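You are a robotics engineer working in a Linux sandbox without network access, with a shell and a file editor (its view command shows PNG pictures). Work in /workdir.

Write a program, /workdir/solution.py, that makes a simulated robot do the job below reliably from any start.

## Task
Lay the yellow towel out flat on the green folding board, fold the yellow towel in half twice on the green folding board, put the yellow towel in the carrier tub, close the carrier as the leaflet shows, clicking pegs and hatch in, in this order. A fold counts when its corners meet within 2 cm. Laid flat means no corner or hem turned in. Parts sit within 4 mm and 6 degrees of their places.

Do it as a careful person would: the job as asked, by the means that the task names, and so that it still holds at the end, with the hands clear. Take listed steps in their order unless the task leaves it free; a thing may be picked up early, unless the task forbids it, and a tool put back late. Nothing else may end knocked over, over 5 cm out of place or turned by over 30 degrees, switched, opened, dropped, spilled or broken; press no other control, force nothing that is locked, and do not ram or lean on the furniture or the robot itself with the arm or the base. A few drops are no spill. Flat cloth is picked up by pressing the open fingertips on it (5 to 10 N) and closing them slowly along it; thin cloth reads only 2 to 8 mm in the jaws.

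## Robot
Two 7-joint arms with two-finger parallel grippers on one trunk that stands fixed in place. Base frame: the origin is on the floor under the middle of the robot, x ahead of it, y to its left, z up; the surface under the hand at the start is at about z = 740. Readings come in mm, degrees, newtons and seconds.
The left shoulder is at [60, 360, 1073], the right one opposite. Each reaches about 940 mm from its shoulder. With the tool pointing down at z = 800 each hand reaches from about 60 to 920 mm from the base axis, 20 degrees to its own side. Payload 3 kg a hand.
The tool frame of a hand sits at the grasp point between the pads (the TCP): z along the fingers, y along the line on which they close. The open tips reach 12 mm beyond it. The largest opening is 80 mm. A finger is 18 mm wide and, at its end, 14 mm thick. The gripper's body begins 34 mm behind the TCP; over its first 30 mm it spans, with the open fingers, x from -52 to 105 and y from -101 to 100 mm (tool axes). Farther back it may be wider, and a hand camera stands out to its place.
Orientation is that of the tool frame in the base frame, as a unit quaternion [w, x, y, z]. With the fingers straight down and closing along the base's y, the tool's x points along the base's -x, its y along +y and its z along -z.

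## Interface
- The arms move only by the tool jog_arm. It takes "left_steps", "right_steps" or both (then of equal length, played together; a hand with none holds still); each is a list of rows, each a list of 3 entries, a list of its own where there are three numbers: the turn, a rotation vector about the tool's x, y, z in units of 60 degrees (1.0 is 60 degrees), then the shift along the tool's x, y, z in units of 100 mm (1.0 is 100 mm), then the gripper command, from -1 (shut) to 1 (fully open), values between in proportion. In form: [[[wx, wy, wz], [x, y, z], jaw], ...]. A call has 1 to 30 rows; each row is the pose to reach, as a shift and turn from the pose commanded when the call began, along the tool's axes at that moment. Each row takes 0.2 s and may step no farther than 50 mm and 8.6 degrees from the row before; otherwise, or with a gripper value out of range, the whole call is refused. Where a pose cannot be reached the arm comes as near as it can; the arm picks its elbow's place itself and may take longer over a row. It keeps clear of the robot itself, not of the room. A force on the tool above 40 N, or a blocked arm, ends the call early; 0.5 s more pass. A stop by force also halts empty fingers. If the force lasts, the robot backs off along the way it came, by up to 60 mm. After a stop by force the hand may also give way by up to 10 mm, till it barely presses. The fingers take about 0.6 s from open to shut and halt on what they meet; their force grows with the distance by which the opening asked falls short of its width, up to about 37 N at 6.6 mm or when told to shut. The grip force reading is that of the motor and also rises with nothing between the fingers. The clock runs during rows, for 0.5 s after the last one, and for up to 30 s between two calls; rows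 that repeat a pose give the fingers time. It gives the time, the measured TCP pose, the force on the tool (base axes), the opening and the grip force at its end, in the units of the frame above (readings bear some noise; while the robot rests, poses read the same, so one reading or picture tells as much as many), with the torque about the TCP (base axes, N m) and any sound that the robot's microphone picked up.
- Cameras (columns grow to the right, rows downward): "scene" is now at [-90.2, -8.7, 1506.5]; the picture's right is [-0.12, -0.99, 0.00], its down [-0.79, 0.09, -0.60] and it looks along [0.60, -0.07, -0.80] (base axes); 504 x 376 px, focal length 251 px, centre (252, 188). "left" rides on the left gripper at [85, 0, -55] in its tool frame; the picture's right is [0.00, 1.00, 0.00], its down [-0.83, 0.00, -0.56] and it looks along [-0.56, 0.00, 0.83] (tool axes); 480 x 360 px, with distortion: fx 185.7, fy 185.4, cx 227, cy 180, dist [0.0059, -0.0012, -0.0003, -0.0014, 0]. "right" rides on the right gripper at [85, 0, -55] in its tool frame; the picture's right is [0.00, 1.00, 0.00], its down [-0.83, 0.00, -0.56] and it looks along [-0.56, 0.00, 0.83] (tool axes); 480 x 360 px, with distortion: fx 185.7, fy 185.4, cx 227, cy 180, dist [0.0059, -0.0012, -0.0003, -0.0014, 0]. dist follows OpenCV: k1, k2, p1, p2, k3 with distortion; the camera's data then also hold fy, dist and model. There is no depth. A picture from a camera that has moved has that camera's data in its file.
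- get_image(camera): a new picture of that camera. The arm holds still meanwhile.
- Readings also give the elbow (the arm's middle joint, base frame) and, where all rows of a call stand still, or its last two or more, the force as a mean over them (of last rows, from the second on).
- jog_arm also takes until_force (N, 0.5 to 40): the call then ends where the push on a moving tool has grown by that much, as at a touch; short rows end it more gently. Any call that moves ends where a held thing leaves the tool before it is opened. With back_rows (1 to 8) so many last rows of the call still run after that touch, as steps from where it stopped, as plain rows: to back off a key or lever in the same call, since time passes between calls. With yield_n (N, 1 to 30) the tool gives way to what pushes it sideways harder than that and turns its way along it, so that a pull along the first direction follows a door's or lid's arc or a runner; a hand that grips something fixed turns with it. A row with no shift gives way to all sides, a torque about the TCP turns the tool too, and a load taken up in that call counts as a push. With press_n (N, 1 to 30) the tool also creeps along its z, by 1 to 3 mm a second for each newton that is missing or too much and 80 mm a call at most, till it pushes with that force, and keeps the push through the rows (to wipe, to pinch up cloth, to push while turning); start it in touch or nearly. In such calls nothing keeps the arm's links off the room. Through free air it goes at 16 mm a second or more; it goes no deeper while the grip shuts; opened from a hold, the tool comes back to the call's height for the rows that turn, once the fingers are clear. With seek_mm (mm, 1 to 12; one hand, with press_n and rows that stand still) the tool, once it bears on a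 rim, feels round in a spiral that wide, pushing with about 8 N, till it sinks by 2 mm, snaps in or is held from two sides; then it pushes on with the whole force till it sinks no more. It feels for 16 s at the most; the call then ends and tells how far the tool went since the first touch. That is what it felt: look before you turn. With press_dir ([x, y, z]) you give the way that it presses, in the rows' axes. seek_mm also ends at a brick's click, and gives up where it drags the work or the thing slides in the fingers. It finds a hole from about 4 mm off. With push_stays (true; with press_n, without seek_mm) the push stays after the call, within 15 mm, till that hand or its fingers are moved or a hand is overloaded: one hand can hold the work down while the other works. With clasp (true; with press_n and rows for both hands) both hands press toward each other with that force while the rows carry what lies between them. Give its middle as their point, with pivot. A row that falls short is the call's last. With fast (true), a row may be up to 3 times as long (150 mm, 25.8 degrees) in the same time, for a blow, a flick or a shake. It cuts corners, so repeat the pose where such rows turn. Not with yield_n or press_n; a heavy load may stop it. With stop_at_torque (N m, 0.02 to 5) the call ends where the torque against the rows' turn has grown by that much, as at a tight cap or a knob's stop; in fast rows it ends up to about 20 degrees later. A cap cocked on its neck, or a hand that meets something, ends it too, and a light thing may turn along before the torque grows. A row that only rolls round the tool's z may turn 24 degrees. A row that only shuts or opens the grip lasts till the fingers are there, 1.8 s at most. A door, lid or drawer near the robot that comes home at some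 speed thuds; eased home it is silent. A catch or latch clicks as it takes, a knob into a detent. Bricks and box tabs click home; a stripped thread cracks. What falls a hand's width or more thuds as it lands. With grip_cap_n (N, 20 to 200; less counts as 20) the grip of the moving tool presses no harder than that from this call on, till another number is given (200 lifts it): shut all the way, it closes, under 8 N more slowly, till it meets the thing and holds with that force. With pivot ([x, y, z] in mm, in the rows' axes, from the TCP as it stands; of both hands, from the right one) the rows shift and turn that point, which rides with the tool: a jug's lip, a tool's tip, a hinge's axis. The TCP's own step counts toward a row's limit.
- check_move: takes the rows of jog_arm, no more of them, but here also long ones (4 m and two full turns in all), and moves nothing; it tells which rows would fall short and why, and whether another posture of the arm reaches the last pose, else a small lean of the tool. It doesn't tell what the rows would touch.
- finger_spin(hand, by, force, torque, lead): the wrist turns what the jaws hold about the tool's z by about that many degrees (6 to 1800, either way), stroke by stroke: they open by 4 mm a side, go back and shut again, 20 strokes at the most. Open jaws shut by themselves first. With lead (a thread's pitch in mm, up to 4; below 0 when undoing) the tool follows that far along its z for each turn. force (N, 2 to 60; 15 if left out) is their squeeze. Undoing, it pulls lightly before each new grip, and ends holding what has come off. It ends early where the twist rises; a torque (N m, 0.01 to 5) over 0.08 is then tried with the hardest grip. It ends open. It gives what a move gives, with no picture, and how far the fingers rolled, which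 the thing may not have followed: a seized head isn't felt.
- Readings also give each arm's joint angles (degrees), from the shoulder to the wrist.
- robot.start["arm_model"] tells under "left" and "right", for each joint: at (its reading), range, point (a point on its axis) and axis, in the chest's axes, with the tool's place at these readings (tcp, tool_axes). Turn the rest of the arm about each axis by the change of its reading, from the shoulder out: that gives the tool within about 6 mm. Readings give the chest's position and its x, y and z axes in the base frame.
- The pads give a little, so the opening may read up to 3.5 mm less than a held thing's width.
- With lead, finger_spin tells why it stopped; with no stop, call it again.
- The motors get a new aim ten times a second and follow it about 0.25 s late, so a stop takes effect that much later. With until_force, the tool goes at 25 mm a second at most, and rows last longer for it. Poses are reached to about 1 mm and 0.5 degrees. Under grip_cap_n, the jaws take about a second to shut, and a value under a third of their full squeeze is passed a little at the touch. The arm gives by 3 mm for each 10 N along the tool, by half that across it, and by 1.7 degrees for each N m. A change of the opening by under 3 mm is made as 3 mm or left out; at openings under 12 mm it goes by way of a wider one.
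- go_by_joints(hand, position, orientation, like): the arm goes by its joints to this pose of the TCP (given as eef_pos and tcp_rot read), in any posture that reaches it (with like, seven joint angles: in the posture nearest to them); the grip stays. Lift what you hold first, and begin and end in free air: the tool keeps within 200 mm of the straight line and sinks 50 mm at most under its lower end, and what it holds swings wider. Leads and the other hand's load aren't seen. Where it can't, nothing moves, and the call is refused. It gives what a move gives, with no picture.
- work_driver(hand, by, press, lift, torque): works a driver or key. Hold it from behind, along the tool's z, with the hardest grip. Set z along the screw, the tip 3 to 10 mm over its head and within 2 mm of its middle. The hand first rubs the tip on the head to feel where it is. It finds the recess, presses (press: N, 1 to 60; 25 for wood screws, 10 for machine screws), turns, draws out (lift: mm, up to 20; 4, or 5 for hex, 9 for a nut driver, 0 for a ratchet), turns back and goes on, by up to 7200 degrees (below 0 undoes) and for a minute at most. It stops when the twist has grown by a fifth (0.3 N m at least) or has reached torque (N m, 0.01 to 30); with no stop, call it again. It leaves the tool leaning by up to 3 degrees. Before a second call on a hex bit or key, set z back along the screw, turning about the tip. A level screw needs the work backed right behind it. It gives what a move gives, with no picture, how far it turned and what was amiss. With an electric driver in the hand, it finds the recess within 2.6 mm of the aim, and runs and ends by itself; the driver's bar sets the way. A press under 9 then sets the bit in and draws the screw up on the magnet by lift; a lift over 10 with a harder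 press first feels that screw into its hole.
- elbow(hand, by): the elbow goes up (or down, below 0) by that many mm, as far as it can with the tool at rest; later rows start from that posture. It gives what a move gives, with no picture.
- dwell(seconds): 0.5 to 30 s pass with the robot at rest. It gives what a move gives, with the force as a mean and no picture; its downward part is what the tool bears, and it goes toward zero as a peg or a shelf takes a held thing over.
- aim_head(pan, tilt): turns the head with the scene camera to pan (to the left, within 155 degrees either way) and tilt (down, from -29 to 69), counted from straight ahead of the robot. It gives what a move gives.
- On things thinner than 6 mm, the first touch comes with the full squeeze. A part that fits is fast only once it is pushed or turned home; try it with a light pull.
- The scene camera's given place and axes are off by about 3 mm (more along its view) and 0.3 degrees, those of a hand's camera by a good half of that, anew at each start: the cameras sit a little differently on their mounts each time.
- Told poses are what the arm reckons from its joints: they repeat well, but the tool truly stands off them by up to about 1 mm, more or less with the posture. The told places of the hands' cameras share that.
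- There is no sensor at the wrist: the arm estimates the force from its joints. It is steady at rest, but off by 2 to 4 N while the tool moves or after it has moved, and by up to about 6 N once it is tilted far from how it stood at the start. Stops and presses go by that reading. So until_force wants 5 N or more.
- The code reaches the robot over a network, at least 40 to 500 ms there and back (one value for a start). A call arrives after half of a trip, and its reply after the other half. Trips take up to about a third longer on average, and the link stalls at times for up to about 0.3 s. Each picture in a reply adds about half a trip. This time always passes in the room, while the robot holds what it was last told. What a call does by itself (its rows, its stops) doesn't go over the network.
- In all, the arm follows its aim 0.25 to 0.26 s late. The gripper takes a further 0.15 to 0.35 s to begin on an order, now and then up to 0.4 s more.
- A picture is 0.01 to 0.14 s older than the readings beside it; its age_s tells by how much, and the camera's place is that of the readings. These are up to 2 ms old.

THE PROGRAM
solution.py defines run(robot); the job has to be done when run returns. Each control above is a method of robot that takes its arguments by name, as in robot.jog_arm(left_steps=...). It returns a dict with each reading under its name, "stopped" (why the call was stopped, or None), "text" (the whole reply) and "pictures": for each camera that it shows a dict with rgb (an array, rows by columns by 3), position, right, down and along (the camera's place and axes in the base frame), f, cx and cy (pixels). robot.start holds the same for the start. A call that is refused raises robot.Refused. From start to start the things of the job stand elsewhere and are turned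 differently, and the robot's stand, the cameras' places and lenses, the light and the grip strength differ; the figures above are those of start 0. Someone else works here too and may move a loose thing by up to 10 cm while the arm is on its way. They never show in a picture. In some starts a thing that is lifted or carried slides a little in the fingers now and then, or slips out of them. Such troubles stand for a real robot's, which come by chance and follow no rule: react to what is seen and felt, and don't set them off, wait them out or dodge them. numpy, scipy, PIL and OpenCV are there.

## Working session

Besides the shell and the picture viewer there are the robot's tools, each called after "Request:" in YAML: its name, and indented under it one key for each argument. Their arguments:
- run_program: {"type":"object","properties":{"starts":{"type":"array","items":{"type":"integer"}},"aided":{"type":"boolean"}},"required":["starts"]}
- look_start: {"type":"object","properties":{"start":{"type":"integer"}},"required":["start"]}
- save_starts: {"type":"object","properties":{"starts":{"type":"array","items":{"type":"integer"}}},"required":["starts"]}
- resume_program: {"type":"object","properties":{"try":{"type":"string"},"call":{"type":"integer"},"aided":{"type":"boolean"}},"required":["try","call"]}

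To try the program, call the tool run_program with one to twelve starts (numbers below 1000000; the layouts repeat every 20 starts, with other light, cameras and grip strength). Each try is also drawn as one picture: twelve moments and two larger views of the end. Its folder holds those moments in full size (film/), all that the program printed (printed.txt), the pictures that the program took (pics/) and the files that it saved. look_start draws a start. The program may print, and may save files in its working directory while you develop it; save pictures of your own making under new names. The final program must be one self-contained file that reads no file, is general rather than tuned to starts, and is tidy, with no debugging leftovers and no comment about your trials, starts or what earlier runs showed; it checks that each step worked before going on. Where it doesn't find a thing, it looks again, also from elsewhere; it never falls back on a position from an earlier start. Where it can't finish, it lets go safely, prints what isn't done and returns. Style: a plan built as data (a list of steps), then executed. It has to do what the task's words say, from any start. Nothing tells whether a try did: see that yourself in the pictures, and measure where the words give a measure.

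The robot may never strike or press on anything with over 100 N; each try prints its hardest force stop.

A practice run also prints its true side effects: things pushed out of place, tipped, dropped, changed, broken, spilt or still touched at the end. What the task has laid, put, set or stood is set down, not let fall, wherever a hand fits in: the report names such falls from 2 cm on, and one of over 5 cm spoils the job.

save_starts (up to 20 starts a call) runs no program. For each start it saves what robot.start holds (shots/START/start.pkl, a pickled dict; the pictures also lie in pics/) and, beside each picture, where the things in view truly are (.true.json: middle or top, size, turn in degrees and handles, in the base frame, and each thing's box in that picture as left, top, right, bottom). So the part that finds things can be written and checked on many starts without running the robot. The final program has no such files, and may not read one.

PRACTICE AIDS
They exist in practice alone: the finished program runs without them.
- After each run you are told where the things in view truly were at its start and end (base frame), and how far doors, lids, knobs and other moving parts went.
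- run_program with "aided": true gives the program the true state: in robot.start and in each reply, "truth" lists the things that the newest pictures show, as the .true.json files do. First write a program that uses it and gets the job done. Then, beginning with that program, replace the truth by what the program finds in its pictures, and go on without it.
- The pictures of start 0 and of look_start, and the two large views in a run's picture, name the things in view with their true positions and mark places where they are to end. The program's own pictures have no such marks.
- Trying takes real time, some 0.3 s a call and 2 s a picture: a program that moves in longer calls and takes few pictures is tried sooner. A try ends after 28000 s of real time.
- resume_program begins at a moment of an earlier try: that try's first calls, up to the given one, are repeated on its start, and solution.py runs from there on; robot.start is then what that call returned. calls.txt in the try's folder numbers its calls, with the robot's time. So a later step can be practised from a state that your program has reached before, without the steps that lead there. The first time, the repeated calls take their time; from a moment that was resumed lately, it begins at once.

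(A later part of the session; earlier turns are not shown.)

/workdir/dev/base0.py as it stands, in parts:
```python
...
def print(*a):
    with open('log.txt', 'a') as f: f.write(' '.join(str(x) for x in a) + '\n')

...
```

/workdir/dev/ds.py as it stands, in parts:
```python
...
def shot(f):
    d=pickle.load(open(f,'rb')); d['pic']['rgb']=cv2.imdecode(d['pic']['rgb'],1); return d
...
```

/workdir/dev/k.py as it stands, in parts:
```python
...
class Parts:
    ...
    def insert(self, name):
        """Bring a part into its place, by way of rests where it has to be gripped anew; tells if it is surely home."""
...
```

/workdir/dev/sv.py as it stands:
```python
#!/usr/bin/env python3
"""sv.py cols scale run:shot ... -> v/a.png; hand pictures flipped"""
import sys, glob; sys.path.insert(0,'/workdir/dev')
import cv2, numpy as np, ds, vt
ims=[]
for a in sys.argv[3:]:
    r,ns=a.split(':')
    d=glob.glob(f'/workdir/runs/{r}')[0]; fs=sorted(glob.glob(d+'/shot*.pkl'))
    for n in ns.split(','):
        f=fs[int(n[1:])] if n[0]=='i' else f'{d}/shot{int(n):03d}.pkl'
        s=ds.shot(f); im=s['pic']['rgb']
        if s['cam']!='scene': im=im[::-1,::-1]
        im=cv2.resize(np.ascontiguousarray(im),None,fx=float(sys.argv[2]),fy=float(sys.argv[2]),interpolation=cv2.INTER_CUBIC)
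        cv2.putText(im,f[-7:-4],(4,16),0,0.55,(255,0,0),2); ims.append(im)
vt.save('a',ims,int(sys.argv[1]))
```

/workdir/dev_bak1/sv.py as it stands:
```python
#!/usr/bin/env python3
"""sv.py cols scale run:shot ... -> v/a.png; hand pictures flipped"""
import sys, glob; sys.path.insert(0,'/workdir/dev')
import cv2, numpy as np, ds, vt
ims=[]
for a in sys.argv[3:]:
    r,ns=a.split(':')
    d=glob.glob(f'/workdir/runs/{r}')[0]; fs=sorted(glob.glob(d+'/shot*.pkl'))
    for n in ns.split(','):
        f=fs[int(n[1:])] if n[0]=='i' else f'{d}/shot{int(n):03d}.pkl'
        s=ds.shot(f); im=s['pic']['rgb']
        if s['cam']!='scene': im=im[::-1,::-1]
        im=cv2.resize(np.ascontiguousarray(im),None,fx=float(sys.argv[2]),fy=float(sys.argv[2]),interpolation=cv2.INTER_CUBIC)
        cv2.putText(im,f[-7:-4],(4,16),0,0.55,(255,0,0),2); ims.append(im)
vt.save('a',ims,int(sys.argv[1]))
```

```bash
cd /workdir; for s in 40 41 42 43 45 46 47 48 49 50 51 64; do echo "-- $s"; awk '/== put the towel/{f=1} /== set the cover/{f=0} f' runs/034_start$s/log.txt | grep -e TRUE -e STOW -e "press_n" -e 't.* op [0-9]\.' | cut -c1-110 | sed 's/J \[.*//' | awk '/^#/{printf "%s ", $9; next} {print}' ; done
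```

```text
-- 40
   TRUE4 BL [409,145,759] TL [-9,-1,6] TR [-7,2,12] BR [-9,-11,18] GAP 14.2
79.7 20.1 11.5 STOW [-0.5,0.8,0.] 184.9 [366.7,273.7,948.9] [512.9,369.8,777.] left [0.,0.,-100.]
   TRUE4 BL [380,281,998] TL [0,13,8] TR [-1,13,23] BR [-7,7,25] GAP 13.0
   TRUE4 BL [524,371,747] TL [0,13,1] TR [4,16,11] BR [-6,17,16] GAP 18.0
-- 41
   TRUE4 BL [465,93,759] TL [-12,-1,9] TR [-11,5,16] BR [-13,-8,20] GAP 15.3
79.9 58.0 50.0 23.0 7.9 STOW [-0.5,0.9,0.] 188.5 [464.5,226.6,952.5] [615.7,321.5,777.] left [0.,0.,-100.]
7.9 7.6    TRUE4 BL [467,227,1001] TL [6,9,7] TR [12,9,24] BR [-3,-3,40] GAP 19.2
7.6 7.6    TRUE4 BL [623,311,747] TL [-1,21,1] TR [13,21,6] BR [2,15,19] GAP 24.7
-- 42
   TRUE4 BL [516,240,759] TL [-11,-2,5] TR [-10,3,11] BR [-9,-8,18] GAP 12.0
79.6 11.7 STOW [-0.6,0.8,0.] 189.0 [515.7,371.6,953.] [664.1,471.7,777.] left [0.,0.,-100.]
   TRUE4 BL [525,376,998] TL [5,9,9] TR [-1,16,24] BR [-4,11,31] GAP 16.0
   TRUE4 BL [662,481,751] TL [-1,16,-4] TR [4,21,10] BR [-2,21,21] GAP 21.4
-- 43
   TRUE4 BL [436,47,759] TL [-8,4,13] TR [-1,3,16] BR [-6,-4,20] GAP 8.9
79.7 10.2 STOW [-0.5,0.8,0.] 186.1 [417.1,167.9,950.1] [558.7,272.6,777.] left [0.,0.,-100.]
9.0    TRUE4 BL [428,180,995] TL [3,14,16] TR [2,3,27] BR [0,2,34] GAP 14.3
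9.0 9.0    TRUE4 BL [569,276,749] TL [4,17,9] TR [9,5,14] BR [4,15,21] GAP 17.5
-- 45
   TRUE4 BL [515,243,759] TL [-3,3,11] TR [0,2,15] BR [-4,-4,20] GAP 7.2
79.8 9.0 STOW [-0.6,0.8,0.] 185.8 [518.9,369.2,949.8] [660.2,473.7,777.] left [0.,0.,-100.]
8.7 7.6    TRUE4 BL [523,429,813] TL [12,-39,184] TR [11,-48,206] BR [11,-48,213] GAP 49.2
7.6 7.6    TRUE1 [[678,485],[687,470],[691,483],[593,390]]
-- 46
   TRUE4 BL [472,40,759] TL [-8,0,6] TR [-2,5,12] BR [-7,-7,18] GAP 13.0
80.0 10.6 STOW [-0.5,0.9,0.] 182.2 [469.,175.7,946.2] [612.,271.7,777.] left [0.,0.,-100.]
9.0    TRUE4 BL [483,193,991] TL [4,4,16] TR [2,-3,31] BR [-6,-9,39] GAP 16.4
9.0 9.0    TRUE4 BL [625,281,752] TL [5,11,15] TR [14,3,24] BR [-1,14,35] GAP 18.6
-- 47
   TRUE4 BL [455,236,759] TL [-11,-3,10] TR [-5,6,15] BR [-10,-9,20] GAP 15.8
79.9 61.7 44.6 23.8 10.9 7.9 STOW [-0.5,0.9,0.] 187.1 [465.3,378.1,951.1] [616.3,470.7,777.] left [0.,0.,-100.]
7.9 7.3    TRUE4 BL [470,384,1002] TL [6,4,7] TR [13,0,25] BR [-13,-7,40] GAP 26.9
7.3 7.3    TRUE4 BL [602,490,747] TL [6,17,3] TR [18,15,10] BR [-1,7,21] GAP 23.4
-- 48
   TRUE4 BL [420,239,759] TL [-10,-4,13] TR [-6,-3,18] BR [-10,-15,20] GAP 18.0
79.8 12.0 STOW [-0.6,0.8,0.] 182.7 [364.5,371.6,946.7] [508.,467.7,777.] left [0.,0.,-100.]
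   TRUE4 BL [377,379,990] TL [7,9,12] TR [2,8,27] BR [-3,7,25] GAP 11.4
   TRUE4 BL [519,468,755] TL [0,20,2] TR [0,19,11] BR [-8,21,14] GAP 22.5
-- 49
   TRUE4 BL [423,85,759] TL [-6,2,10] TR [0,8,14] BR [-8,-4,19] GAP 14.4
80.0 9.3 STOW [-0.5,0.9,0.] 182.7 [364.6,225.9,946.7] [511.4,317.,777.] right [-11.5,13.,-98.5]
9.3 8.7    TRUE4 BL [374,234,997] TL [6,8,13] TR [8,-1,29] BR [-3,8,33] GAP 14.2
8.7 8.7    TRUE4 BL [503,322,747] TL [8,18,12] TR [18,15,27] BR [16,24,32] GAP 28.8
-- 50
   TRUE4 BL [443,84,759] TL [-2,4,7] TR [0,9,13] BR [-4,0,20] GAP 9.8
79.9 12.2 STOW [-0.5,0.9,0.] 183.5 [419.2,226.6,947.5] [562.2,324.8,777.] left [0.,0.,-100.]
   TRUE4 BL [431,241,999] TL [5,8,12] TR [6,4,23] BR [0,3,34] GAP 9.4
   TRUE4 BL [573,332,753] TL [9,13,13] TR [14,11,20] BR [8,19,26] GAP 20.6
-- 51
   TRUE4 BL [442,141,759] TL [-12,-2,9] TR [-7,7,14] BR [-10,-6,20] GAP 13.3
80.1 22.6 11.9 STOW [-0.5,0.9,0.] 188.0 [420.5,269.5,952.] [572.7,361.8,777.] left [0.,0.,-100.]
   TRUE4 BL [433,277,1006] TL [5,7,6] TR [6,3,21] BR [-2,10,17] GAP 10.6
   TRUE4 BL [597,349,752] TL [2,19,4] TR [9,22,12] BR [-4,29,6] GAP 29.3
-- 64
   TRUE4 BL [452,84,759] TL [-9,-1,10] TR [-4,3,15] BR [-10,-8,19] GAP 12.8
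79.8 11.1 STOW [-0.5,0.9,0.] 186.8 [465.5,220.5,950.8] [611.4,320.5,777.] left [0.,0.,-100.]
   TRUE4 BL [477,232,998] TL [4,7,12] TR [3,3,31] BR [-4,2,32] GAP 9.4
   TRUE4 BL [612,326,747] TL [4,20,7] TR [11,17,19] BR [1,20,28] GAP 20.4
```

```bash
cd /workdir; for s in 40 41 42 43 45 46 47 48 49 50 51 64; do echo "-- $s"; awk '/== fold the towel in half [0-9]/{f=1} /== put the towel/{f=0} f' runs/034_start$s/log.txt | grep -e TRUE -e LAYERS -e AIM -e TOP | cut -c1-120 | paste -sd' ' | sed 's/  */ /g; s/TRUE2/\nT2/g; s/TRUE4/\nT4/g' | grep .; done
```

```text
-- 40
 
T2 B [[414,168],[415,-188]] T-B [[-8,6],[-2,9]] LAYERS [406.6,169.5] -12.4 8.8 [409.1,-174.5] -14.6 9.3 
T2 B [[416,168],[416,-188]] T-B [[-3,10],[1,11]] LAYERS [412.3,172.] -13.3 9.0 [412.6,-172.7] -14.6 10.7 
T2 B [[409,145],[433,-195]] T-B [[-9,-1],[-11,28]] AIM 12.0 [401.8,144.9] -11.5 [403.8,140.9] 
T4 BL [409,145,759] TL [-9,-1,6] TR [-7,2,12] BR [-9,-11,18] GAP 14.2 TOP [402.,134.,778.] 2.0 11.8 miss [1.8,6.9,0.]
-- 41
 
T2 B [[474,147],[458,-206]] T-B [[-10,2],[-5,7]] LAYERS [459.5,149.6] -13.7 9.5 [451.1,-197.8] -13.6 4.8 
T2 B [[475,148],[458,-205]] T-B [[-3,10],[-2,12]] LAYERS [468.5,158.] -13.0 9.7 [454.1,-190.2] -11.6 11.0 
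T2 B [[465,95],[470,-250]] T-B [[-9,-5],[-12,21]] AIM 47.3 [453.5,95.] -11.6 [455.3,90.9] 
T4 BL [465,93,759] TL [-12,-1,9] TR [-11,5,16] BR [-13,-8,20] GAP 15.3 TOP [453.1,86.8,778.] 1.7 11.1 miss [2.3,4.1,0.]
-- 42
 
T2 B [[524,292],[530,-65]] T-B [[-10,6],[-8,11]] LAYERS [512.7,291.9] -13.7 9.3 [521.3,-51.7] -12.9 10.6 
T2 B [[525,292],[531,-65]] T-B [[-5,9],[-5,12]] LAYERS [519.3,294.7] -13.6 9.8 [524.3,-50.1] -11.9 11.5 
T2 B [[516,241],[547,-106]] T-B [[-11,-2],[-14,14]] AIM 42.0 [506.8,239.7] -11.7 [508.9,235.8] 
T4 BL [516,240,759] TL [-11,-2,5] TR [-10,3,11] BR [-9,-8,18] GAP 12.0 TOP [510.4,231.8,778.] 2.1 10.3 miss [-1.5,4.,0.]
-- 43
 
T2 B [[444,96],[437,-259]] T-B [[-6,4],[-2,9]] LAYERS [432.9,99.] -13.5 9.7 [430.4,-249.] -14.0 7.7 
T2 B [[444,96],[437,-259]] T-B [[1,9],[0,13]] LAYERS [440.4,104.5] -13.4 9.3 [433.8,-246.6] -7.8 10.4 
T2 B [[436,47],[451,-301]] T-B [[-6,-4],[-13,14]] AIM 42.1 [429.8,47.5] -11.3 [431.7,43.5] 
T4 BL [436,47,759] TL [-8,-1,13] TR [-1,-4,15] BR [-3,-12,20] GAP 12.4 TOP [434.7,34.1,778.] 1.7 13.1 miss [-2.9,9.4,0.] 
T4 BL [436,47,759] TL [-8,4,13] TR [-1,3,16] BR [-6,-4,20] GAP 8.9 TOP [432.7,42.6,778.] 2.8 8.2 miss [-0.9,0.9,0.]
-- 45
 
T2 B [[523,293],[520,-63]] T-B [[-3,2],[-3,8]] LAYERS [516.8,295.2] -12.4 9.4 [514.4,-51.8] -14.5 8.8 
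T2 B [[525,294],[520,-63]] T-B [[3,5],[-1,11]] LAYERS [524.9,297.9] -12.4 10.0 [517.1,-49.5] -10.4 10.6 
T2 B [[516,245],[536,-101]] T-B [[-2,-3],[-13,14]] AIM 39.6 [512.,244.5] -12.5 [514.,240.5] 
T4 BL [515,243,759] TL [-4,-1,11] TR [0,0,15] BR [-2,-10,20] GAP 10.2 TOP [515.7,232.6,778.] 3.8 12.3 miss [-1.7,8.,0.] 
T4 BL [515,243,759] TL [-3,3,11] TR [0,2,15] BR [-4,-4,20] GAP 7.2 TOP [514.9,239.8,778.] 3.9 7.6 miss [-0.9,0.8,0.]
-- 46
 
T2 B [[485,100],[461,-256]] T-B [[-7,6],[-1,9]] LAYERS [475.5,96.3] -13.3 10.0 [456.1,-242.7] -13.5 8.8 
T2 B [[486,100],[462,-255]] T-B [[-2,10],[1,10]] LAYERS [482.9,101.7] -13.5 9.3 [458.3,-240.1] -13.9 10.5 
T2 B [[473,42],[474,-301]] T-B [[-9,0],[-10,24]] AIM 49.5 [467.9,44.] -11.0 [469.6,39.9] 
T4 BL [472,40,759] TL [-8,0,6] TR [-2,5,12] BR [-7,-7,18] GAP 13.0 TOP [466.9,33.8,778.] 1.0 10.2 miss [2.7,6.2,0.]
-- 47
 
T2 B [[462,293],[453,-62]] T-B [[-9,-1],[-3,6]] LAYERS [449.6,294.3] -13.5 8.5 [445.3,-51.] -14.5 6.6 
T2 B [[463,294],[454,-62]] T-B [[-2,5],[0,11]] LAYERS [457.6,300.3] -13.2 9.3 [448.5,-46.4] -11.0 10.4 
T2 B [[456,238],[466,-101]] T-B [[-9,-7],[-11,25]] AIM 46.5 [445.4,236.5] -11.4 [447.3,232.4] 
T4 BL [455,236,759] TL [-11,-3,10] TR [-5,6,15] BR [-10,-9,20] GAP 15.8 TOP [446.1,231.3,778.] 2.0 11.9 miss [1.2,1.1,0.]
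-- 48
 
T2 B [[425,287],[435,-69]] T-B [[-6,-1],[-2,9]] LAYERS [414.1,291.5] -13.1 9.4 [426.4,-56.] -13.8 10.4 
T2 B [[427,288],[436,-68]] T-B [[-3,1],[0,11]] LAYERS [420.9,294.2] -12.9 9.4 [429.9,-54.1] -13.1 11.7 
T2 B [[421,240],[453,-101]] T-B [[-8,-10],[-14,21]] AIM 36.6 [410.8,233.8] -11.3 [412.9,229.8] 
T4 BL [420,239,759] TL [-10,-4,13] TR [-6,-3,18] BR [-10,-15,20] GAP 18.0 TOP [412.,225.3,778.] 4.0 13.6 miss [0.8,4.5,0.]
-- 49
 
T2 B [[432,151],[408,-203]] T-B [[-8,-3],[23,1]] LAYERS [420.9,149.5] -13.5 8.6 [426.6,-196.5] 17.5 4.6 
T2 B [[433,151],[406,-203]] T-B [[-2,-2],[10,3]] LAYERS [428.2,149.3] -13.8 8.6 [413.1,-195.4] 6.7 5.2 
T2 B [[433,151],[406,-203]] T-B [[-2,-2],[6,3]] LAYERS [428.4,149.9] -13.3 9.1 [409.7,-194.] -11.7 5.2 
T2 B [[433,152],[406,-203]] T-B [[-1,5],[6,10]] LAYERS [430.1,158.] -12.6 9.8 [409.9,-189.4] -12.0 7.2 
T2 B [[433,152],[406,-202]] T-B [[0,11],[6,13]] LAYERS [431.3,163.1] -12.0 9.7 [409.5,-186.4] 0.4 10.6 
T2 B [[423,87],[416,-260]] T-B [[-4,-2],[-4,28]] AIM 58.7 [418.4,88.4] -10.5 [420.2,84.3] 
T4 BL [423,85,759] TL [-6,2,9] TR [-2,9,15] BR [-11,-1,19] GAP 13.5 TOP [413.3,88.9,778.] 1.7 5.2 miss [6.8,-4.6,0.] 
T4 BL [423,85,759] TL [-6,2,10] TR [0,8,14] BR [-8,-4,19] GAP 14.4 TOP [416.6,85.,778.] 1.3 7.3 miss [3.5,-0.7,0.]
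-- 50
 
T2 B [[453,150],[433,-206]] T-B [[-4,3],[-1,5]] LAYERS [448.6,148.] -12.7 8.5 [431.4,-198.3] -11.9 5.2 
T2 B [[455,151],[434,-206]] T-B [[2,9],[0,11]] LAYERS [457.,154.4] -12.8 8.9 [433.3,-191.9] -7.5 10.5 
T2 B [[444,85],[445,-256]] T-B [[-4,0],[-11,22]] AIM 52.9 [440.2,88.9] -12.0 [441.9,84.8] 
T4 BL [443,84,759] TL [-3,0,7] TR [-1,4,13] BR [-4,-7,18] GAP 11.4 TOP [442.6,76.5,778.] 2.3 11.2 miss [-0.8,8.3,0.] 
T4 BL [443,84,759] TL [-2,4,7] TR [0,9,13] BR [-4,0,20] GAP 9.8 TOP [443.9,83.8,778.] 3.1 7.6 miss [-2.,0.9,0.]
-- 51
 
T2 B [[449,195],[436,-160]] T-B [[-9,3],[-3,9]] LAYERS [440.1,196.7] -13.5 8.9 [432.,-147.] -13.6 10.1 
T2 B [[450,196],[437,-159]] T-B [[-4,4],[0,10]] LAYERS [445.3,199.1] -13.6 9.8 [434.4,-146.] -12.4 11.0 
T2 B [[442,143],[452,-203]] T-B [[-10,-4],[-13,16]] AIM 42.7 [433.5,142.2] -11.0 [435.4,138.2] 
T4 BL [442,141,759] TL [-12,-2,9] TR [-7,7,14] BR [-10,-6,20] GAP 13.3 TOP [434.8,137.,778.] 1.6 11.2 miss [0.6,1.1,0.]
-- 64
 
T2 B [[460,144],[452,-210]] T-B [[-2,4],[-1,7]] LAYERS [452.9,146.3] -12.2 9.5 [446.2,-198.5] -14.1 7.0 
T2 B [[461,144],[452,-209]] T-B [[2,9],[2,10]] LAYERS [459.2,152.] -12.4 9.5 [449.8,-195.3] -8.5 11.1 
T2 B [[452,84],[465,-257]] T-B [[-6,-4],[-10,24]] AIM 51.5 [443.8,83.2] -12.2 [445.7,79.2] 
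T4 BL [452,84,759] TL [-9,-1,10] TR [-4,3,15] BR [-10,-8,19] GAP 12.8 TOP [445.1,77.3,778.] 2.5 10.2 miss [0.5,1.8,0.]
```

```bash
cd /workdir; for s in 41 47 51 40; do echo "-- $s"; awk '/== put the towel/{f=1} /^STOW/{f=0} f' runs/034_start$s/log.txt | tail -n +5 | cut -c1-190; done
```

```text
-- 41
#118 t276 go_ l [565.,6.4,909.] F [-2,0,0] op 79.9 g 0 J [37,31,-6,97,13,69,25]  
#119 t277 jog l [564.9,6.,892.1] F [-2,-1,-1] op 79.9 g 0 J [37,32,-5,98,14,66,25]  
#120 picture left
SHAPE [[452,100],[440,-79],[574,-79],[580,100]] len [179,134,179,128] blunt [1.2,1.5,1.3,1.] hid 0.0 area 23.9
   TRUE4 BL [465,93,759] TL [-12,-1,9] TR [-11,5,16] BR [-13,-8,20] GAP 15.3
#121 t280 go_ l [470.,79.4,903.3] F [0,0,1] op 79.9 g 0 J [36,7,-2,138,0,35,-15]  
#122 t281 jog l [470.,78.2,817.7] F [0,0,1] op 79.9 g 0 J [39,19,-4,137,3,24,-16]  
#123 t282 jog l [471.,79.6,772.1] F [-1,0,1] op 79.9 g 0 J [38,26,-3,136,4,18,-17]  
#124 t284 jog l [470.6,79.4,767.9] F [0,1,4] op 79.9 g 0 J [38,27,-3,136,4,18,-17]  {'press_n': 5}
#125 t287 jog l [470.3,79.3,768.1] F [-1,0,1] op 58.0 g 0 J [37,27,-2,136,4,17,-17]  {'press_n': 5}
    | stopped in row 6 (left hand): the force on the tool passed its limit at 40 N (the readings are from after the stop); the commanded pose is now the measured one
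#126 t288 jog l [470.2,79.3,767.9] F [0,0,2] op 50.0 g 0 J [38,27,-2,136,4,17,-17]  {'press_n': 5}
    | stopped in row 2 (left hand): the force on the tool passed its limit at 40 N (the readings are from after the stop); the commanded pose is now the measured one
#127 t291 jog l [470.3,79.6,767.9] F [-1,0,1] op 23.0 g 0 J [37,27,-2,136,4,17,-17]  {'press_n': 5}
    | stopped in row 8 (left hand): the force on the tool passed its limit at 40 N (the readings are from after the stop); the commanded pose is now the measured one
#128 t294 jog l [470.9,79.,767.9] F [-1,1,4] op 7.9 g 34 J [37,27,-2,136,4,17,-17]  {'press_n': 5}
-- 47
#124 t286 jog l [557.9,149.9,891.8] F [-2,1,1] op 79.9 g 0 J [26,22,-5,115,9,61,15]  
#125 picture left
SHAPE [[447,244],[435,63],[568,65],[571,244]] len [181,133,179,124] blunt [1.3,1.5,1.2,1.2] hid 0.0 area 23.9
   TRUE4 BL [455,236,759] TL [-11,-3,10] TR [-5,6,15] BR [-10,-9,20] GAP 15.8
#126 t288 go_ l [465.7,222.3,902.9] F [0,-1,2] op 79.9 g 0 J [22,-3,-3,151,0,32,-30]  
#127 t289 jog l [465.1,222.6,818.] F [-1,1,2] op 79.9 g 0 J [21,12,-2,151,2,18,-32]  
#128 t291 jog l [465.8,222.3,771.7] F [-2,2,2] op 79.9 g 0 J [20,20,-1,149,3,11,-32]  
#129 t293 jog l [465.9,222.1,767.7] F [-1,1,4] op 79.9 g 0 J [21,21,-1,148,3,10,-32]  {'press_n': 5}
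#130 t295 jog l [466.3,222.,767.7] F [-2,1,0] op 61.7 g 1 J [21,21,-1,148,3,10,-32]  {'press_n': 5}
    | stopped in row 5 (left hand): the force on the tool passed its limit at 40 N (the readings are from after the stop); the commanded pose is now the measured one
#131 t297 jog l [465.6,222.,767.7] F [-2,-1,3] op 44.6 g 0 J [21,21,-1,149,3,10,-32]  {'press_n': 5}
    | stopped in row 5 (left hand): the force on the tool passed its limit at 40 N (the readings are from after the stop); the commanded pose is now the measured one
#132 t299 jog l [466.,222.,768.1] F [0,1,1] op 23.8 g 0 J [21,21,-1,148,3,10,-32]  {'press_n': 5}
    | stopped in row 6 (left hand): the force on the tool passed its limit at 40 N (the readings are from after the stop); the commanded pose is now the measured one
#133 t301 jog l [465.9,221.9,767.8] F [-1,1,1] op 10.9 g 7 J [21,21,-1,148,2,10,-32]  {'press_n': 5}
    | stopped in row 4 (left hand): the force on the tool passed its limit at 40 N (the readings are from after the stop); the commanded pose is now the measured one
#134 t303 jog l [465.9,221.8,767.7] F [-2,2,7] op 7.9 g 30 J [21,21,-1,148,2,10,-32]  {'press_n': 5}
-- 51
#123 t341 jog l [544.7,54.4,892.5] F [1,0,1] op 80.1 g 0 J [34,26,-5,108,12,63,22]  
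#124 picture left
SHAPE [[435,149],[422,-31],[556,-31],[559,148]] len [180,135,179,124] blunt [1.3,1.5,1.3,1.2] hid 0.0 area 24.0
   TRUE4 BL [442,141,759] TL [-12,-2,9] TR [-7,7,14] BR [-10,-6,20] GAP 13.3
#125 t346 go_ l [453.1,127.5,902.7] F [1,-1,2] op 80.1 g 0 J [88,3,-57,146,4,33,-21]  
#126 t347 jog l [453.1,127.9,817.7] F [-1,-1,2] op 80.1 g 0 J [77,21,-41,144,34,24,-43]  
#127 t349 jog l [453.3,126.7,773.3] F [-2,-1,2] op 80.1 g 0 J [68,28,-30,141,44,20,-50]  
#128 t351 jog l [453.2,127.,771.4] F [-2,0,5] op 80.1 g 0 J [68,28,-30,141,44,20,-51]  {'press_n': 5}
#129 t358 jog l [452.5,125.5,771.1] F [-1,-2,2] op 22.6 g 2 J [67,28,-29,141,44,20,-51]  {'press_n': 5}
    | stopped in row 16 (left hand): the held thing left the tool; the commanded pose is now the measured one
#130 t362 jog l [453.4,127.,770.8] F [-2,-3,5] op 11.9 g 27 J [67,28,-29,140,44,20,-50]  {'press_n': 5}
-- 40
#104 t225 jog l [516.,59.6,892.6] F [3,0,1] op 80.0 g 0 J [35,22,-5,115,13,60,23]  
#105 picture left
SHAPE [[401,146],[398,-30],[528,-25],[527,157]] len [176,131,182,127] blunt [1.3,1.6,1.3,1.] hid 0.0 area 23.7
   TRUE4 BL [409,145,759] TL [-9,-1,6] TR [-7,2,12] BR [-9,-11,18] GAP 14.2
CHOOSE left 0 1.5
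#106 t229 go_ l [419.8,125.,903.] F [1,0,1] op 80.0 g 0 J [103,-7,-72,150,-13,32,-3]  
#107 t230 jog l [420.1,126.,818.] F [1,-1,0] op 80.0 g 0 J [87,19,-47,148,38,23,-40]  
#108 t232 jog l [420.1,125.3,773.1] F [2,0,4] op 79.7 g 0 J [76,26,-34,145,50,19,-49]  
#109 t234 jog l [420.4,125.1,772.7] F [0,0,5] op 79.7 g 0 J [77,27,-34,145,49,19,-48]  {'press_n': 5}
#110 t241 jog l [421.5,125.6,773.3] F [0,2,2] op 20.1 g 3 J [76,26,-34,145,49,19,-48]  {'press_n': 5}
    | stopped in row 17 (left hand): the held thing left the tool; the commanded pose is now the measured one
#111 t244 jog l [421.1,125.5,772.7] F [2,1,6] op 11.5 g 44 J [76,26,-34,145,50,19,-49]  {'press_n': 5}
```

```bash
cd /workdir; sed -n 238,270p runs/034_start42/log.txt | cut -c1-200; python3 dev/sv.py 3 1.1 034_start42:i-14,i-13,i-12,i-11,i-10,i-9 ; ls runs/034_start42 | tr '\n' ' '
```

```text
== click the near peg in 175
#176 t387 go_ l [817.1,363.5,911.6] F [-2,-1,-1] op 79.9 g 0 J [2,48,-4,69,3,63,-1]  
#177 t388 jog l [817.6,364.8,844.6] F [-2,-1,0] op 79.9 g 0 J [2,54,-3,69,3,57,-2]  
#178 picture left
PLAN peg near direct inf best 3.4 left [635.7,506.6,876.] take z [0,0,-10] 0.0 put z [-2,0,-10] 0.0 w 35 53
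#179 t392 jog l [817.6,364.3,912.2] F [-2,-1,-1] op 79.9 g 0 J [2,48,-3,69,3,63,-2]  
#180 t397 go_ l [837.4,355.5,906.] F [-2,-1,0] op 79.9 g 0 J [4,54,-7,60,6,66,-185]  
#181 t398 jog l [837.8,355.7,821.6] F [-2,0,0] op 79.9 g 0 J [3,62,-5,59,6,60,-185]  
#182 picture left
CORR peg near [-0.2,-0.7,0.] 0.1 86.3
#183 t399 jog l [837.5,355.3,820.] F [-1,-1,-1] op 52.8 g 0 J [3,62,-5,59,5,60,-185]  
#184 t401 jog l [837.1,354.7,782.6] F [-2,0,0] op 52.8 g 0 J [3,66,-5,57,5,57,-185]  {'until_force': 12}
#185 t403 jog l [837.8,354.9,755.7] F [-1,-1,0] op 52.8 g 0 J [3,69,-4,54,5,56,-185]  {'until_force': 10}
#186 t405 jog l [837.9,354.9,756.] F [-1,-1,0] op 0.0 g 22 J [3,69,-4,54,5,56,-185]  
TROUBLE Trouble('the peg near is not in the jaws as it should be') 
#187 t407 jog l [837.9,354.9,756.] F [-1,-1,0] op 52.8 g 0 J [3,69,-4,54,5,56,-185]  
#188 t409 jog l [837.4,354.6,820.1] F [-2,0,-1] op 52.8 g 0 J [4,62,-6,59,6,60,-185]  
#189 t410 jog l [837.8,354.5,851.] F [-4,-1,-1] op 52.8 g 0 J [4,59,-6,60,6,62,-185]  
== click the near peg in 189
#190 t411 jog l [837.8,354.5,851.1] F [-4,-1,0] op 79.9 g 0 J [4,59,-6,60,6,62,-185]  
#191 t412 jog l [837.1,355.5,918.9] F [-2,-1,-1] op 79.9 g 0 J [4,53,-6,59,5,68,-185]  
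#192 t417 go_ l [821.8,363.7,911.8] F [-2,-1,1] op 79.9 g 0 J [3,50,-4,67,4,64,-2]  
#193 t419 jog l [822.5,363.3,844.8] F [-1,-1,-1] op 79.9 g 0 J [3,55,-4,67,4,58,-2]  
#194 picture left
#195 t420 jog l [821.5,363.6,911.2] F [-2,-1,-1] op 79.9 g 0 J [3,49,-4,67,4,64,-2]  
#196 t422 go_ l [869.1,336.1,904.2] F [-2,-1,-1] op 79.9 g 0 J [-5,57,7,57,9,58,-66]  
#197 t424 jog l [869.8,336.8,836.2] F [-2,0,0] op 79.9 g 0 J [-5,64,7,56,9,54,-67]  
#198 picture left
PLAN peg near direct inf best inf left home
TROUBLE Trouble('there is no way to take the peg near to its place') 
#199 t426 jog l [870.,336.7,865.9] F [-1,-1,-1] op 79.9 g 0 J [-5,61,7,57,9,56,-66]  
== click the near peg in 199
#200 t427 jog l [869.,336.3,898.2] F [-2,-1,-2] op 79.9 g 0 J [-5,58,7,57,8,58,-65]  
calls.txt film film.png log.txt pics printed.txt shot003.pkl shot005.pkl shot008.pkl shot011.pkl shot025.pkl shot027.pkl shot039.pkl shot051.pkl shot071.pkl shot087.pkl shot091.pkl shot093.pkl shot095.pkl shot109.pkl shot119.pkl shot128.pkl shot130.pkl shot133.pkl shot141.pkl shot150.pkl shot155.pkl shot158.pkl shot160.pkl shot169.pkl shot175.pkl shot178.pkl shot182.pkl shot194.pkl shot198.pkl shot203.pkl shot208.pkl solution.py 
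```

```bash
cd /workdir/dev; cat ds.py | head -30; cat > t33.py <<'E'
import sys, glob; sys.path.insert(0,'/workdir/dev')
import numpy as np, ds
run, names = sys.argv[1], sys.argv[2].split(',')
lo, hi = (int(sys.argv[3]), int(sys.argv[4])) if len(sys.argv) > 3 else (0, 9999)
for f in sorted(glob.glob(f'/workdir/runs/{run}/shot*.pkl')):
    n = int(f[-7:-4])
    if not lo <= n <= hi: continue
    s = ds.shot(f); out = []
    for t in s['truth'] or []:
        if any(k in t['name'] for k in names) and ('centre' in t or 'top' in t):
            out.append(f"{t['name'].split()[-1]} {np.round(t.get('centre', t.get('top')), 1).tolist()} {t.get('yaw', t.get('turn'))}")
    h = s['cam'] if s['cam'] != 'scene' else 'left'
    print(n, s['cam'][0], s['reading'][h + '_eef_pos'], s['reading'][h + '_opening'], '|', '; '.join(out))
E
python3 t33.py 034_start45 'carrier cover,carrier tub' 118 240; python3 - <<'E'
import sys; sys.path.insert(0,'/workdir/dev')
import ds
s=ds.shot('/workdir/runs/034_start45/shot139.pkl')
for t in s['truth']:
    if 'towel' in t['name']: print(t)
E
```

```text
import glob, pickle, cv2, numpy as np
KINDS='scene survL survR leaflet towel tub peg1 peg2 bottle hatch cover1 cover2'.split()
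def shot(f):
    d=pickle.load(open(f,'rb')); d['pic']['rgb']=cv2.imdecode(d['pic']['rgb'],1); return d
def dataset():
    for r in sorted(glob.glob('/workdir/runs/01[23]_start*')):
        yield int(r.split('start')[1]), dict(zip(KINDS,[shot(f) for f in sorted(glob.glob(r+'/shot*.pkl'))]))
def truth(D,name):
    out=[]
    for d in D.values():
        for x in d['truth'] or []:
            if x['name']==name and 'centre' in x and all(np.hypot(*np.subtract(x['centre'],y['centre'])[:2])>5 for y in out): out.append(x)
    return out
def hand_pose(d):
    import k
    h=d['cam']; r=d['reading']; w,x,y,z=r[h+'_tcp_rot']
    return k.frame(r[h+'_eef_pos'],k.Rotation.from_quat([x,y,z,w]).as_matrix()), r[h+'_opening']
119 l [637.7, 431.4, 938.6] 80.0 | tub [598.0, 428.0, 744.0] -90.0; cover [615.0, -294.0, 795.0] 4.0; tub [598.0, 428.0, 771.0] -90.0
122 l [626.4, 158.9, 891.5] 80.0 | tub [598.0, 428.0, 744.0] -90.0; cover [615.0, -294.0, 795.0] 4.0; tub [598.0, 428.0, 771.0] -90.0
130 s [519.2, 369.2, 1009.3] 7.6 | tub [598.0, 428.0, 744.0] -90.0; cover [615.0, -294.0, 795.0] 4.0; tub [598.0, 428.0, 771.0] -90.0
139 l [651.7, 427.5, 880.5] 79.6 | cover [615.0, -294.0, 795.0] 4.0; tub [598.0, 428.0, 771.0] -90.0
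144 r [653.6, -296.4, 949.2] 80.0 | cover [615.0, -294.0, 795.0] 4.0
146 r [613.8, -296.3, 907.2] 80.0 | cover [615.0, -294.0, 795.0] 4.0
160 r [621.7, 117.7, 966.1] 79.8 | tub [598.0, 428.0, 744.0] -90.0; cover [587.0, 138.0, 811.0] 135.0; tub [598.0, 428.0, 771.0] -90.0
163 l [636.3, 428.8, 938.6] 79.6 | tub [598.0, 428.0, 744.0] -90.0; cover [587.0, 138.0, 811.0] 135.0; tub [598.0, 428.0, 771.0] -90.0
165 l [586.8, 138.3, 922.5] 79.6 | tub [598.0, 428.0, 744.0] -90.0; cover [587.0, 138.0, 811.0] 135.0; tub [598.0, 428.0, 771.0] -90.0
174 l [597.9, 427.5, 926.3] 13.8 | tub [598.0, 428.0, 744.0] -90.0; cover [598.0, 428.0, 879.0] -89.0; tub [598.0, 428.0, 771.0] -90.0
181 l [637.5, 427.2, 1002.6] 79.8 | cover [592.0, 430.0, 848.0] -90.0; tub [593.0, 429.0, 771.0] -90.0
183 l [637.8, 426.8, 938.8] 79.8 | cover [592.0, 430.0, 848.0] -90.0; tub [593.0, 429.0, 771.0] -90.0
185 s [160.2, 959.7, 1080.4] 79.8 | cover [592.0, 430.0, 848.0] -90.0
187 l [635.6, 439.7, 938.8] 79.8 | cover [592.0, 430.0, 848.0] -90.0; tub [593.0, 429.0, 771.0] -90.0
189 l [631.4, 429.4, 1001.8] 79.8 | cover [592.0, 430.0, 848.0] -90.0; tub [593.0, 429.0, 771.0] -90.0
191 l [641.5, 428.5, 938.4] 79.8 | cover [592.0, 430.0, 848.0] -90.0; tub [593.0, 429.0, 771.0] -90.0
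193 l [592.4, 430.1, 960.3] 79.8 | cover [592.0, 430.0, 848.0] -90.0; tub [593.0, 429.0, 771.0] -90.0
201 l [600.8, 430.6, 926.2] 13.8 | cover [601.0, 431.0, 880.0] -90.0; tub [593.0, 429.0, 771.0] -90.0
208 l [640.0, 430.2, 1002.6] 80.0 | cover [593.0, 427.0, 848.0] -90.0; tub [593.0, 426.0, 771.0] -90.0
210 l [639.7, 430.8, 938.3] 80.0 | cover [593.0, 427.0, 848.0] -90.0; tub [593.0, 426.0, 771.0] -90.0
212 s [159.4, 959.8, 1080.0] 80.0 | cover [593.0, 427.0, 848.0] -90.0
214 l [636.6, 436.1, 938.4] 80.0 | cover [593.0, 427.0, 848.0] -90.0; tub [593.0, 426.0, 771.0] -90.0
216 l [632.3, 427.3, 1002.1] 80.0 | cover [593.0, 427.0, 848.0] -90.0; tub [593.0, 426.0, 771.0] -90.0
218 l [626.8, 425.9, 937.8] 80.0 | cover [593.0, 427.0, 848.0] -90.0; tub [593.0, 426.0, 771.0] -90.0
220 l [594.1, 426.9, 959.4] 80.0 | cover [593.0, 427.0, 848.0] -90.0; tub [593.0, 426.0, 771.0] -90.0
228 l [549.5, 427.6, 925.9] 13.8 | cover [549.0, 428.0, 878.0] -90.0; tub [593.0, 426.0, 771.0] -90.0
235 l [588.3, 427.1, 1002.0] 79.8 | cover [551.0, 427.0, 852.0] -90.0; tub [593.0, 426.0, 771.0] -90.0
237 s [159.6, 960.0, 1080.0] 79.8 | cover [551.0, 427.0, 852.0] -90.0
239 l [548.6, 229.5, 1045.6] 79.8 | cover [551.0, 427.0, 852.0] -90.0; tub [593.0, 426.0, 771.0] -90.0
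{'name': 'yellow towel', 'centre': [593.0, 402.0, 767.0], 'corners': [[495.0, 397.0, 756.0], [513.0, 346.0, 769.0], [693.0, 397.0, 756.0], [691.0, 483.0, 760.0]], 'top_z': 814.0, 'own_corners': [[691.0, 483.0, 760.0], [593.0, 390.0, 747.0], [678.0, 485.0, 750.0], [687.0, 470.0, 751.0]], 'lies_open': 0.23}
```

```bash
cd /workdir/dev; python3 t33.py 034_start42 'cover peg' 170 210; python3 sv.py 3 1.1 034_start42:178,182,194,198 034_start46:i-2,i-1; grep -n -e TROUBLE -e PLAN ../runs/034_start46/log.txt | tail -8 | cut -c1-200
```

```text
175 l [637.5, 426.9, 1002.5] 79.9 | peg [837.0, 356.0, 750.0] -93.0; peg [813.0, 236.0, 750.0] -111.0
178 l [817.6, 364.8, 844.6] 79.9 | peg [837.0, 356.0, 750.0] -93.0; peg [813.0, 236.0, 750.0] -111.0
182 l [837.8, 355.7, 821.6] 79.9 | peg [837.0, 356.0, 750.0] -93.0; peg [813.0, 236.0, 750.0] -111.0
194 l [822.5, 363.3, 844.8] 79.9 | peg [896.0, 301.0, 750.0] 78.0; peg [813.0, 236.0, 750.0] -111.0
198 l [869.8, 336.8, 836.2] 79.9 | peg [896.0, 301.0, 750.0] 78.0; peg [813.0, 236.0, 750.0] -111.0
203 l [869.3, 334.8, 836.2] 79.9 | peg [896.0, 301.0, 750.0] 78.0; peg [813.0, 236.0, 750.0] -111.0
208 l [869.6, 335.0, 835.7] 79.9 | peg [896.0, 301.0, 750.0] 78.0; peg [813.0, 236.0, 750.0] -111.0
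282:PLAN peg far direct inf best 2.5 right [508.9,306.7,876.] take z [-2,2,-10] 0.0 put z [0,3,-10] 0.0 w 20.0 40.0
287:TROUBLE Trouble('the peg far is no longer where it was') 
294:PLAN peg far direct inf best 2.5 right [508.9,306.7,876.] take z [-2,2,-10] 0.0 put z [0,3,-10] 0.0 w 20.0 40.0
299:TROUBLE Trouble('the peg far is no longer where it was') 
306:PLAN peg far direct inf best 2.5 right [508.9,306.7,876.] take z [-2,2,-10] 0.0 put z [0,3,-10] 0.0 w 20.0 40.0
311:TROUBLE Trouble('the peg far is no longer where it was') 
318:PLAN peg far direct inf best 2.5 right [508.9,306.7,876.] take z [-2,2,-10] 0.0 put z [0,3,-10] 0.0 w 20.0 40.0
323:TROUBLE Trouble('the peg far is no longer where it was') 
```

View /workdir/v/a.png

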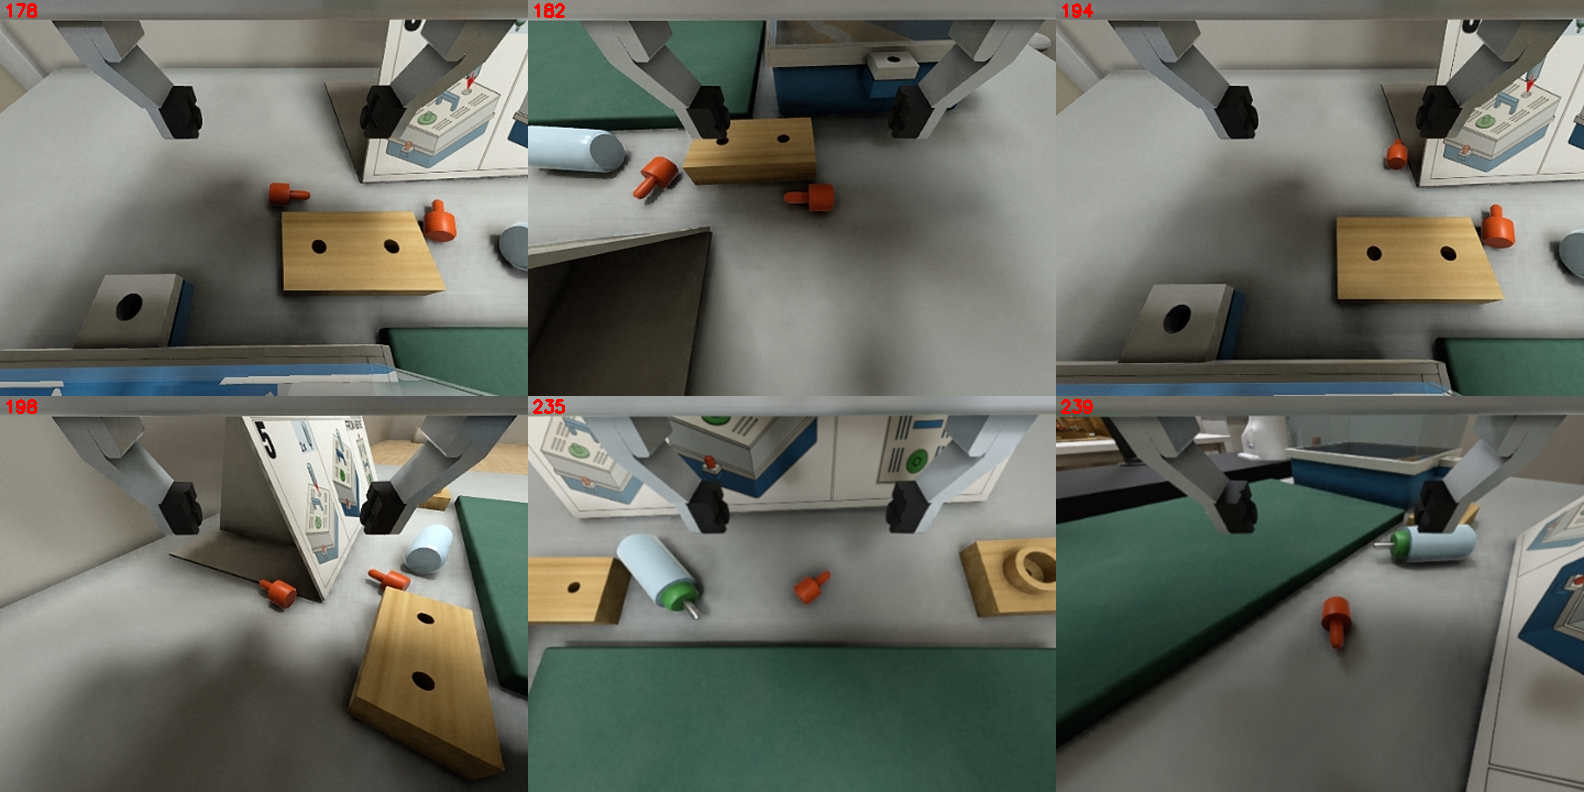

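```bash
cd /workdir; grep -h -B1 -e 'left the tool' -e 'thud' runs/0[12]*/log.txt runs/03*/log.txt | grep '^#' | grep -v press_n | cut -c1-130 | head -30; grep -c 'left the tool' runs/03[34]*/log.txt | tr '\n' ' '; cat dev/t10.py; cat dev/t32.py; python3 dev/t32.py 034
```

```text
#263 t546 jog l [513.2,505.6,949.2] F [-3,-3,1] op 39.8 g 0 J [-22,-2,4,140,0,41,-108]  
#264 t548 jog l [513.2,505.4,949.6] F [-3,-2,0] op 79.8 g 0 J [-22,-2,4,140,0,41,-108]  
#306 t634 jog r [510.3,356.9,951.7] F [-3,1,1] op 52.4 g 0 J [70,68,-21,36,-5,66,66]  
runs/033_start0/log.txt:2 runs/033_start15/log.txt:0 runs/033_start19/log.txt:4 runs/033_start2/log.txt:1 runs/033_start3/log.txt:2 runs/033_start8/log.txt:2 runs/034_start40/log.txt:1 runs/034_start41/log.txt:0 runs/034_start42/log.txt:1 runs/034_start43/log.txt:0 runs/034_start45/log.txt:1 runs/034_start46/log.txt:1 runs/034_start47/log.txt:1 runs/034_start48/log.txt:0 runs/034_start49/log.txt:1 runs/034_start50/log.txt:3 runs/034_start51/log.txt:1 runs/034_start64/log.txt:0 import pickle,json,time,sys
from k import *; from t7 import tpose
class R: pass
def world(n):
    r=R(); r.start=pickle.load(open(f'/workdir/shots/{n}/start.pkl','rb')); H=Hands(r); E=Eyes(r,H); T={}
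    for c in ('scene','left','right'):
        t=json.load(open(f'/workdir/shots/{n}/pics/000_{c}.true.json')); t=t['things'] if isinstance(t,dict) else t
        for x in t:
            if 'centre' in x and all(span(x['centre'],y['centre'])>5 for y in T.get(x['name'],[])): T.setdefault(x['name'],[]).append(x)
    for k,nm in (('tub','carrier tub'),('cover','carrier cover'),('board','green folding board'),('peg-block','peg block'),('bottle-block','bottle block')):
        if nm in T: t=T[nm][0]; H.things[k]=level(*t['centre'][:2],TABLE,wrap(t['yaw']+90*('block' not in k),360 if k=='cover' else 180))
    p=Picture(r.start['pictures']['scene'])
    if 'leaflet' in T: t=T['leaflet'][0]; H.things['leaflet']=level(*t['centre'][:2],TABLE,t['yaw']+90)@frame([-90,0,0],turn(Y,28-90))
    else:
        from ds import dataset
        for m,D in dataset():
            if m%20==n: H.things['leaflet']=find_leaflet(Picture(D['scene']['pic']))
    for k in ('peg-block','bottle-block'):
        if k not in H.things: E.find(p,k)
    H.things['hatch']=tpose('hatch',T['feeding hatch'][0]); H.things['bottle']=tpose('bottle',T['drinking bottle'][0])
    H.things['peg near'],H.things['peg far']=[tpose('peg',t) for t in T['cover peg']]
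    return H,E,Parts(H,E)
if __name__=='__main__':
  import k; k.log=lambda *a:None
  for n in range(20):
    H,E,P=world(n); t=time.time(); print(n,'L' if 'leaflet' in H.things else '-',end=' ')
    for name in HOMES:
        for leg in range(4):
            try: m=P.plan(name)
            except Trouble: print(name[:1]+name[4:5],'FAIL',end=' '); break
            print('%s%s%.1f/%.1f%s'%(m.hand[0].upper(),'>' if m.goal is not None else ':',m.take.cost,m.put.cost,'e'*(m.grip.width==35)+'n'*(m.grip.opening-m.grip.width<10)+('r%d'%np.degrees(abs(m.take.pose[2,1])) if abs(m.take.pose[2,1])>.05 else '')),end=' ')
            if m.goal is None: break
            H.things[name]=m.goal
        H.things[name]=P.home(name); print('|',end=' ')
    print('%.0fs'%(time.time()-t))
import glob,pickle,numpy as np,sys
for d in sorted(glob.glob('/workdir/runs/'+(sys.argv[1] if len(sys.argv)>1 else '')+'*')):
    seen={}; out=[]
    for f in sorted(glob.glob(d+'/shot*.pkl')):
        t=pickle.load(open(f,'rb')).get('truth') or []
        now={}
        for x in t:
            if 'centre' in x and x['name']!='yellow towel': now.setdefault(x['name'],[]).append(np.array(x['centre']))
        for n,cs in now.items():
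            for c in cs:
                if n in seen and min(np.linalg.norm(c-o) for o in seen[n])>12 and (n!='cover peg' or len(seen[n])>1):
                    o=min(seen[n],key=lambda o:np.linalg.norm(c-o))
                    if abs(c[2]-o[2])<3 and np.linalg.norm(c-o)<130: out.append(f"{n.split()[-1]}@{f[-7:-4]}:{(c-o).astype(int).tolist()}")
                if n not in seen or min(np.linalg.norm(c-o) for o in seen[n])>12: seen.setdefault(n,[]).append(c)
    if seen: print(d[14:],*out,end=' | ')
034_start40 cover@100:[-79, -25, 0] | 034_start41 | 034_start42 cover@109:[-30, -45, 0] peg@194:[59, -55, 0] | 034_start43 | 034_start45 cover@228:[-49, 0, -1] | 034_start46 | 034_start47 cover@025:[61, -7, 0] | 034_start48 cover@111:[0, -46, 0] | 034_start49 | 034_start50 bottle@296:[39, 71, 0] | 034_start51 | 034_start64 | 
```

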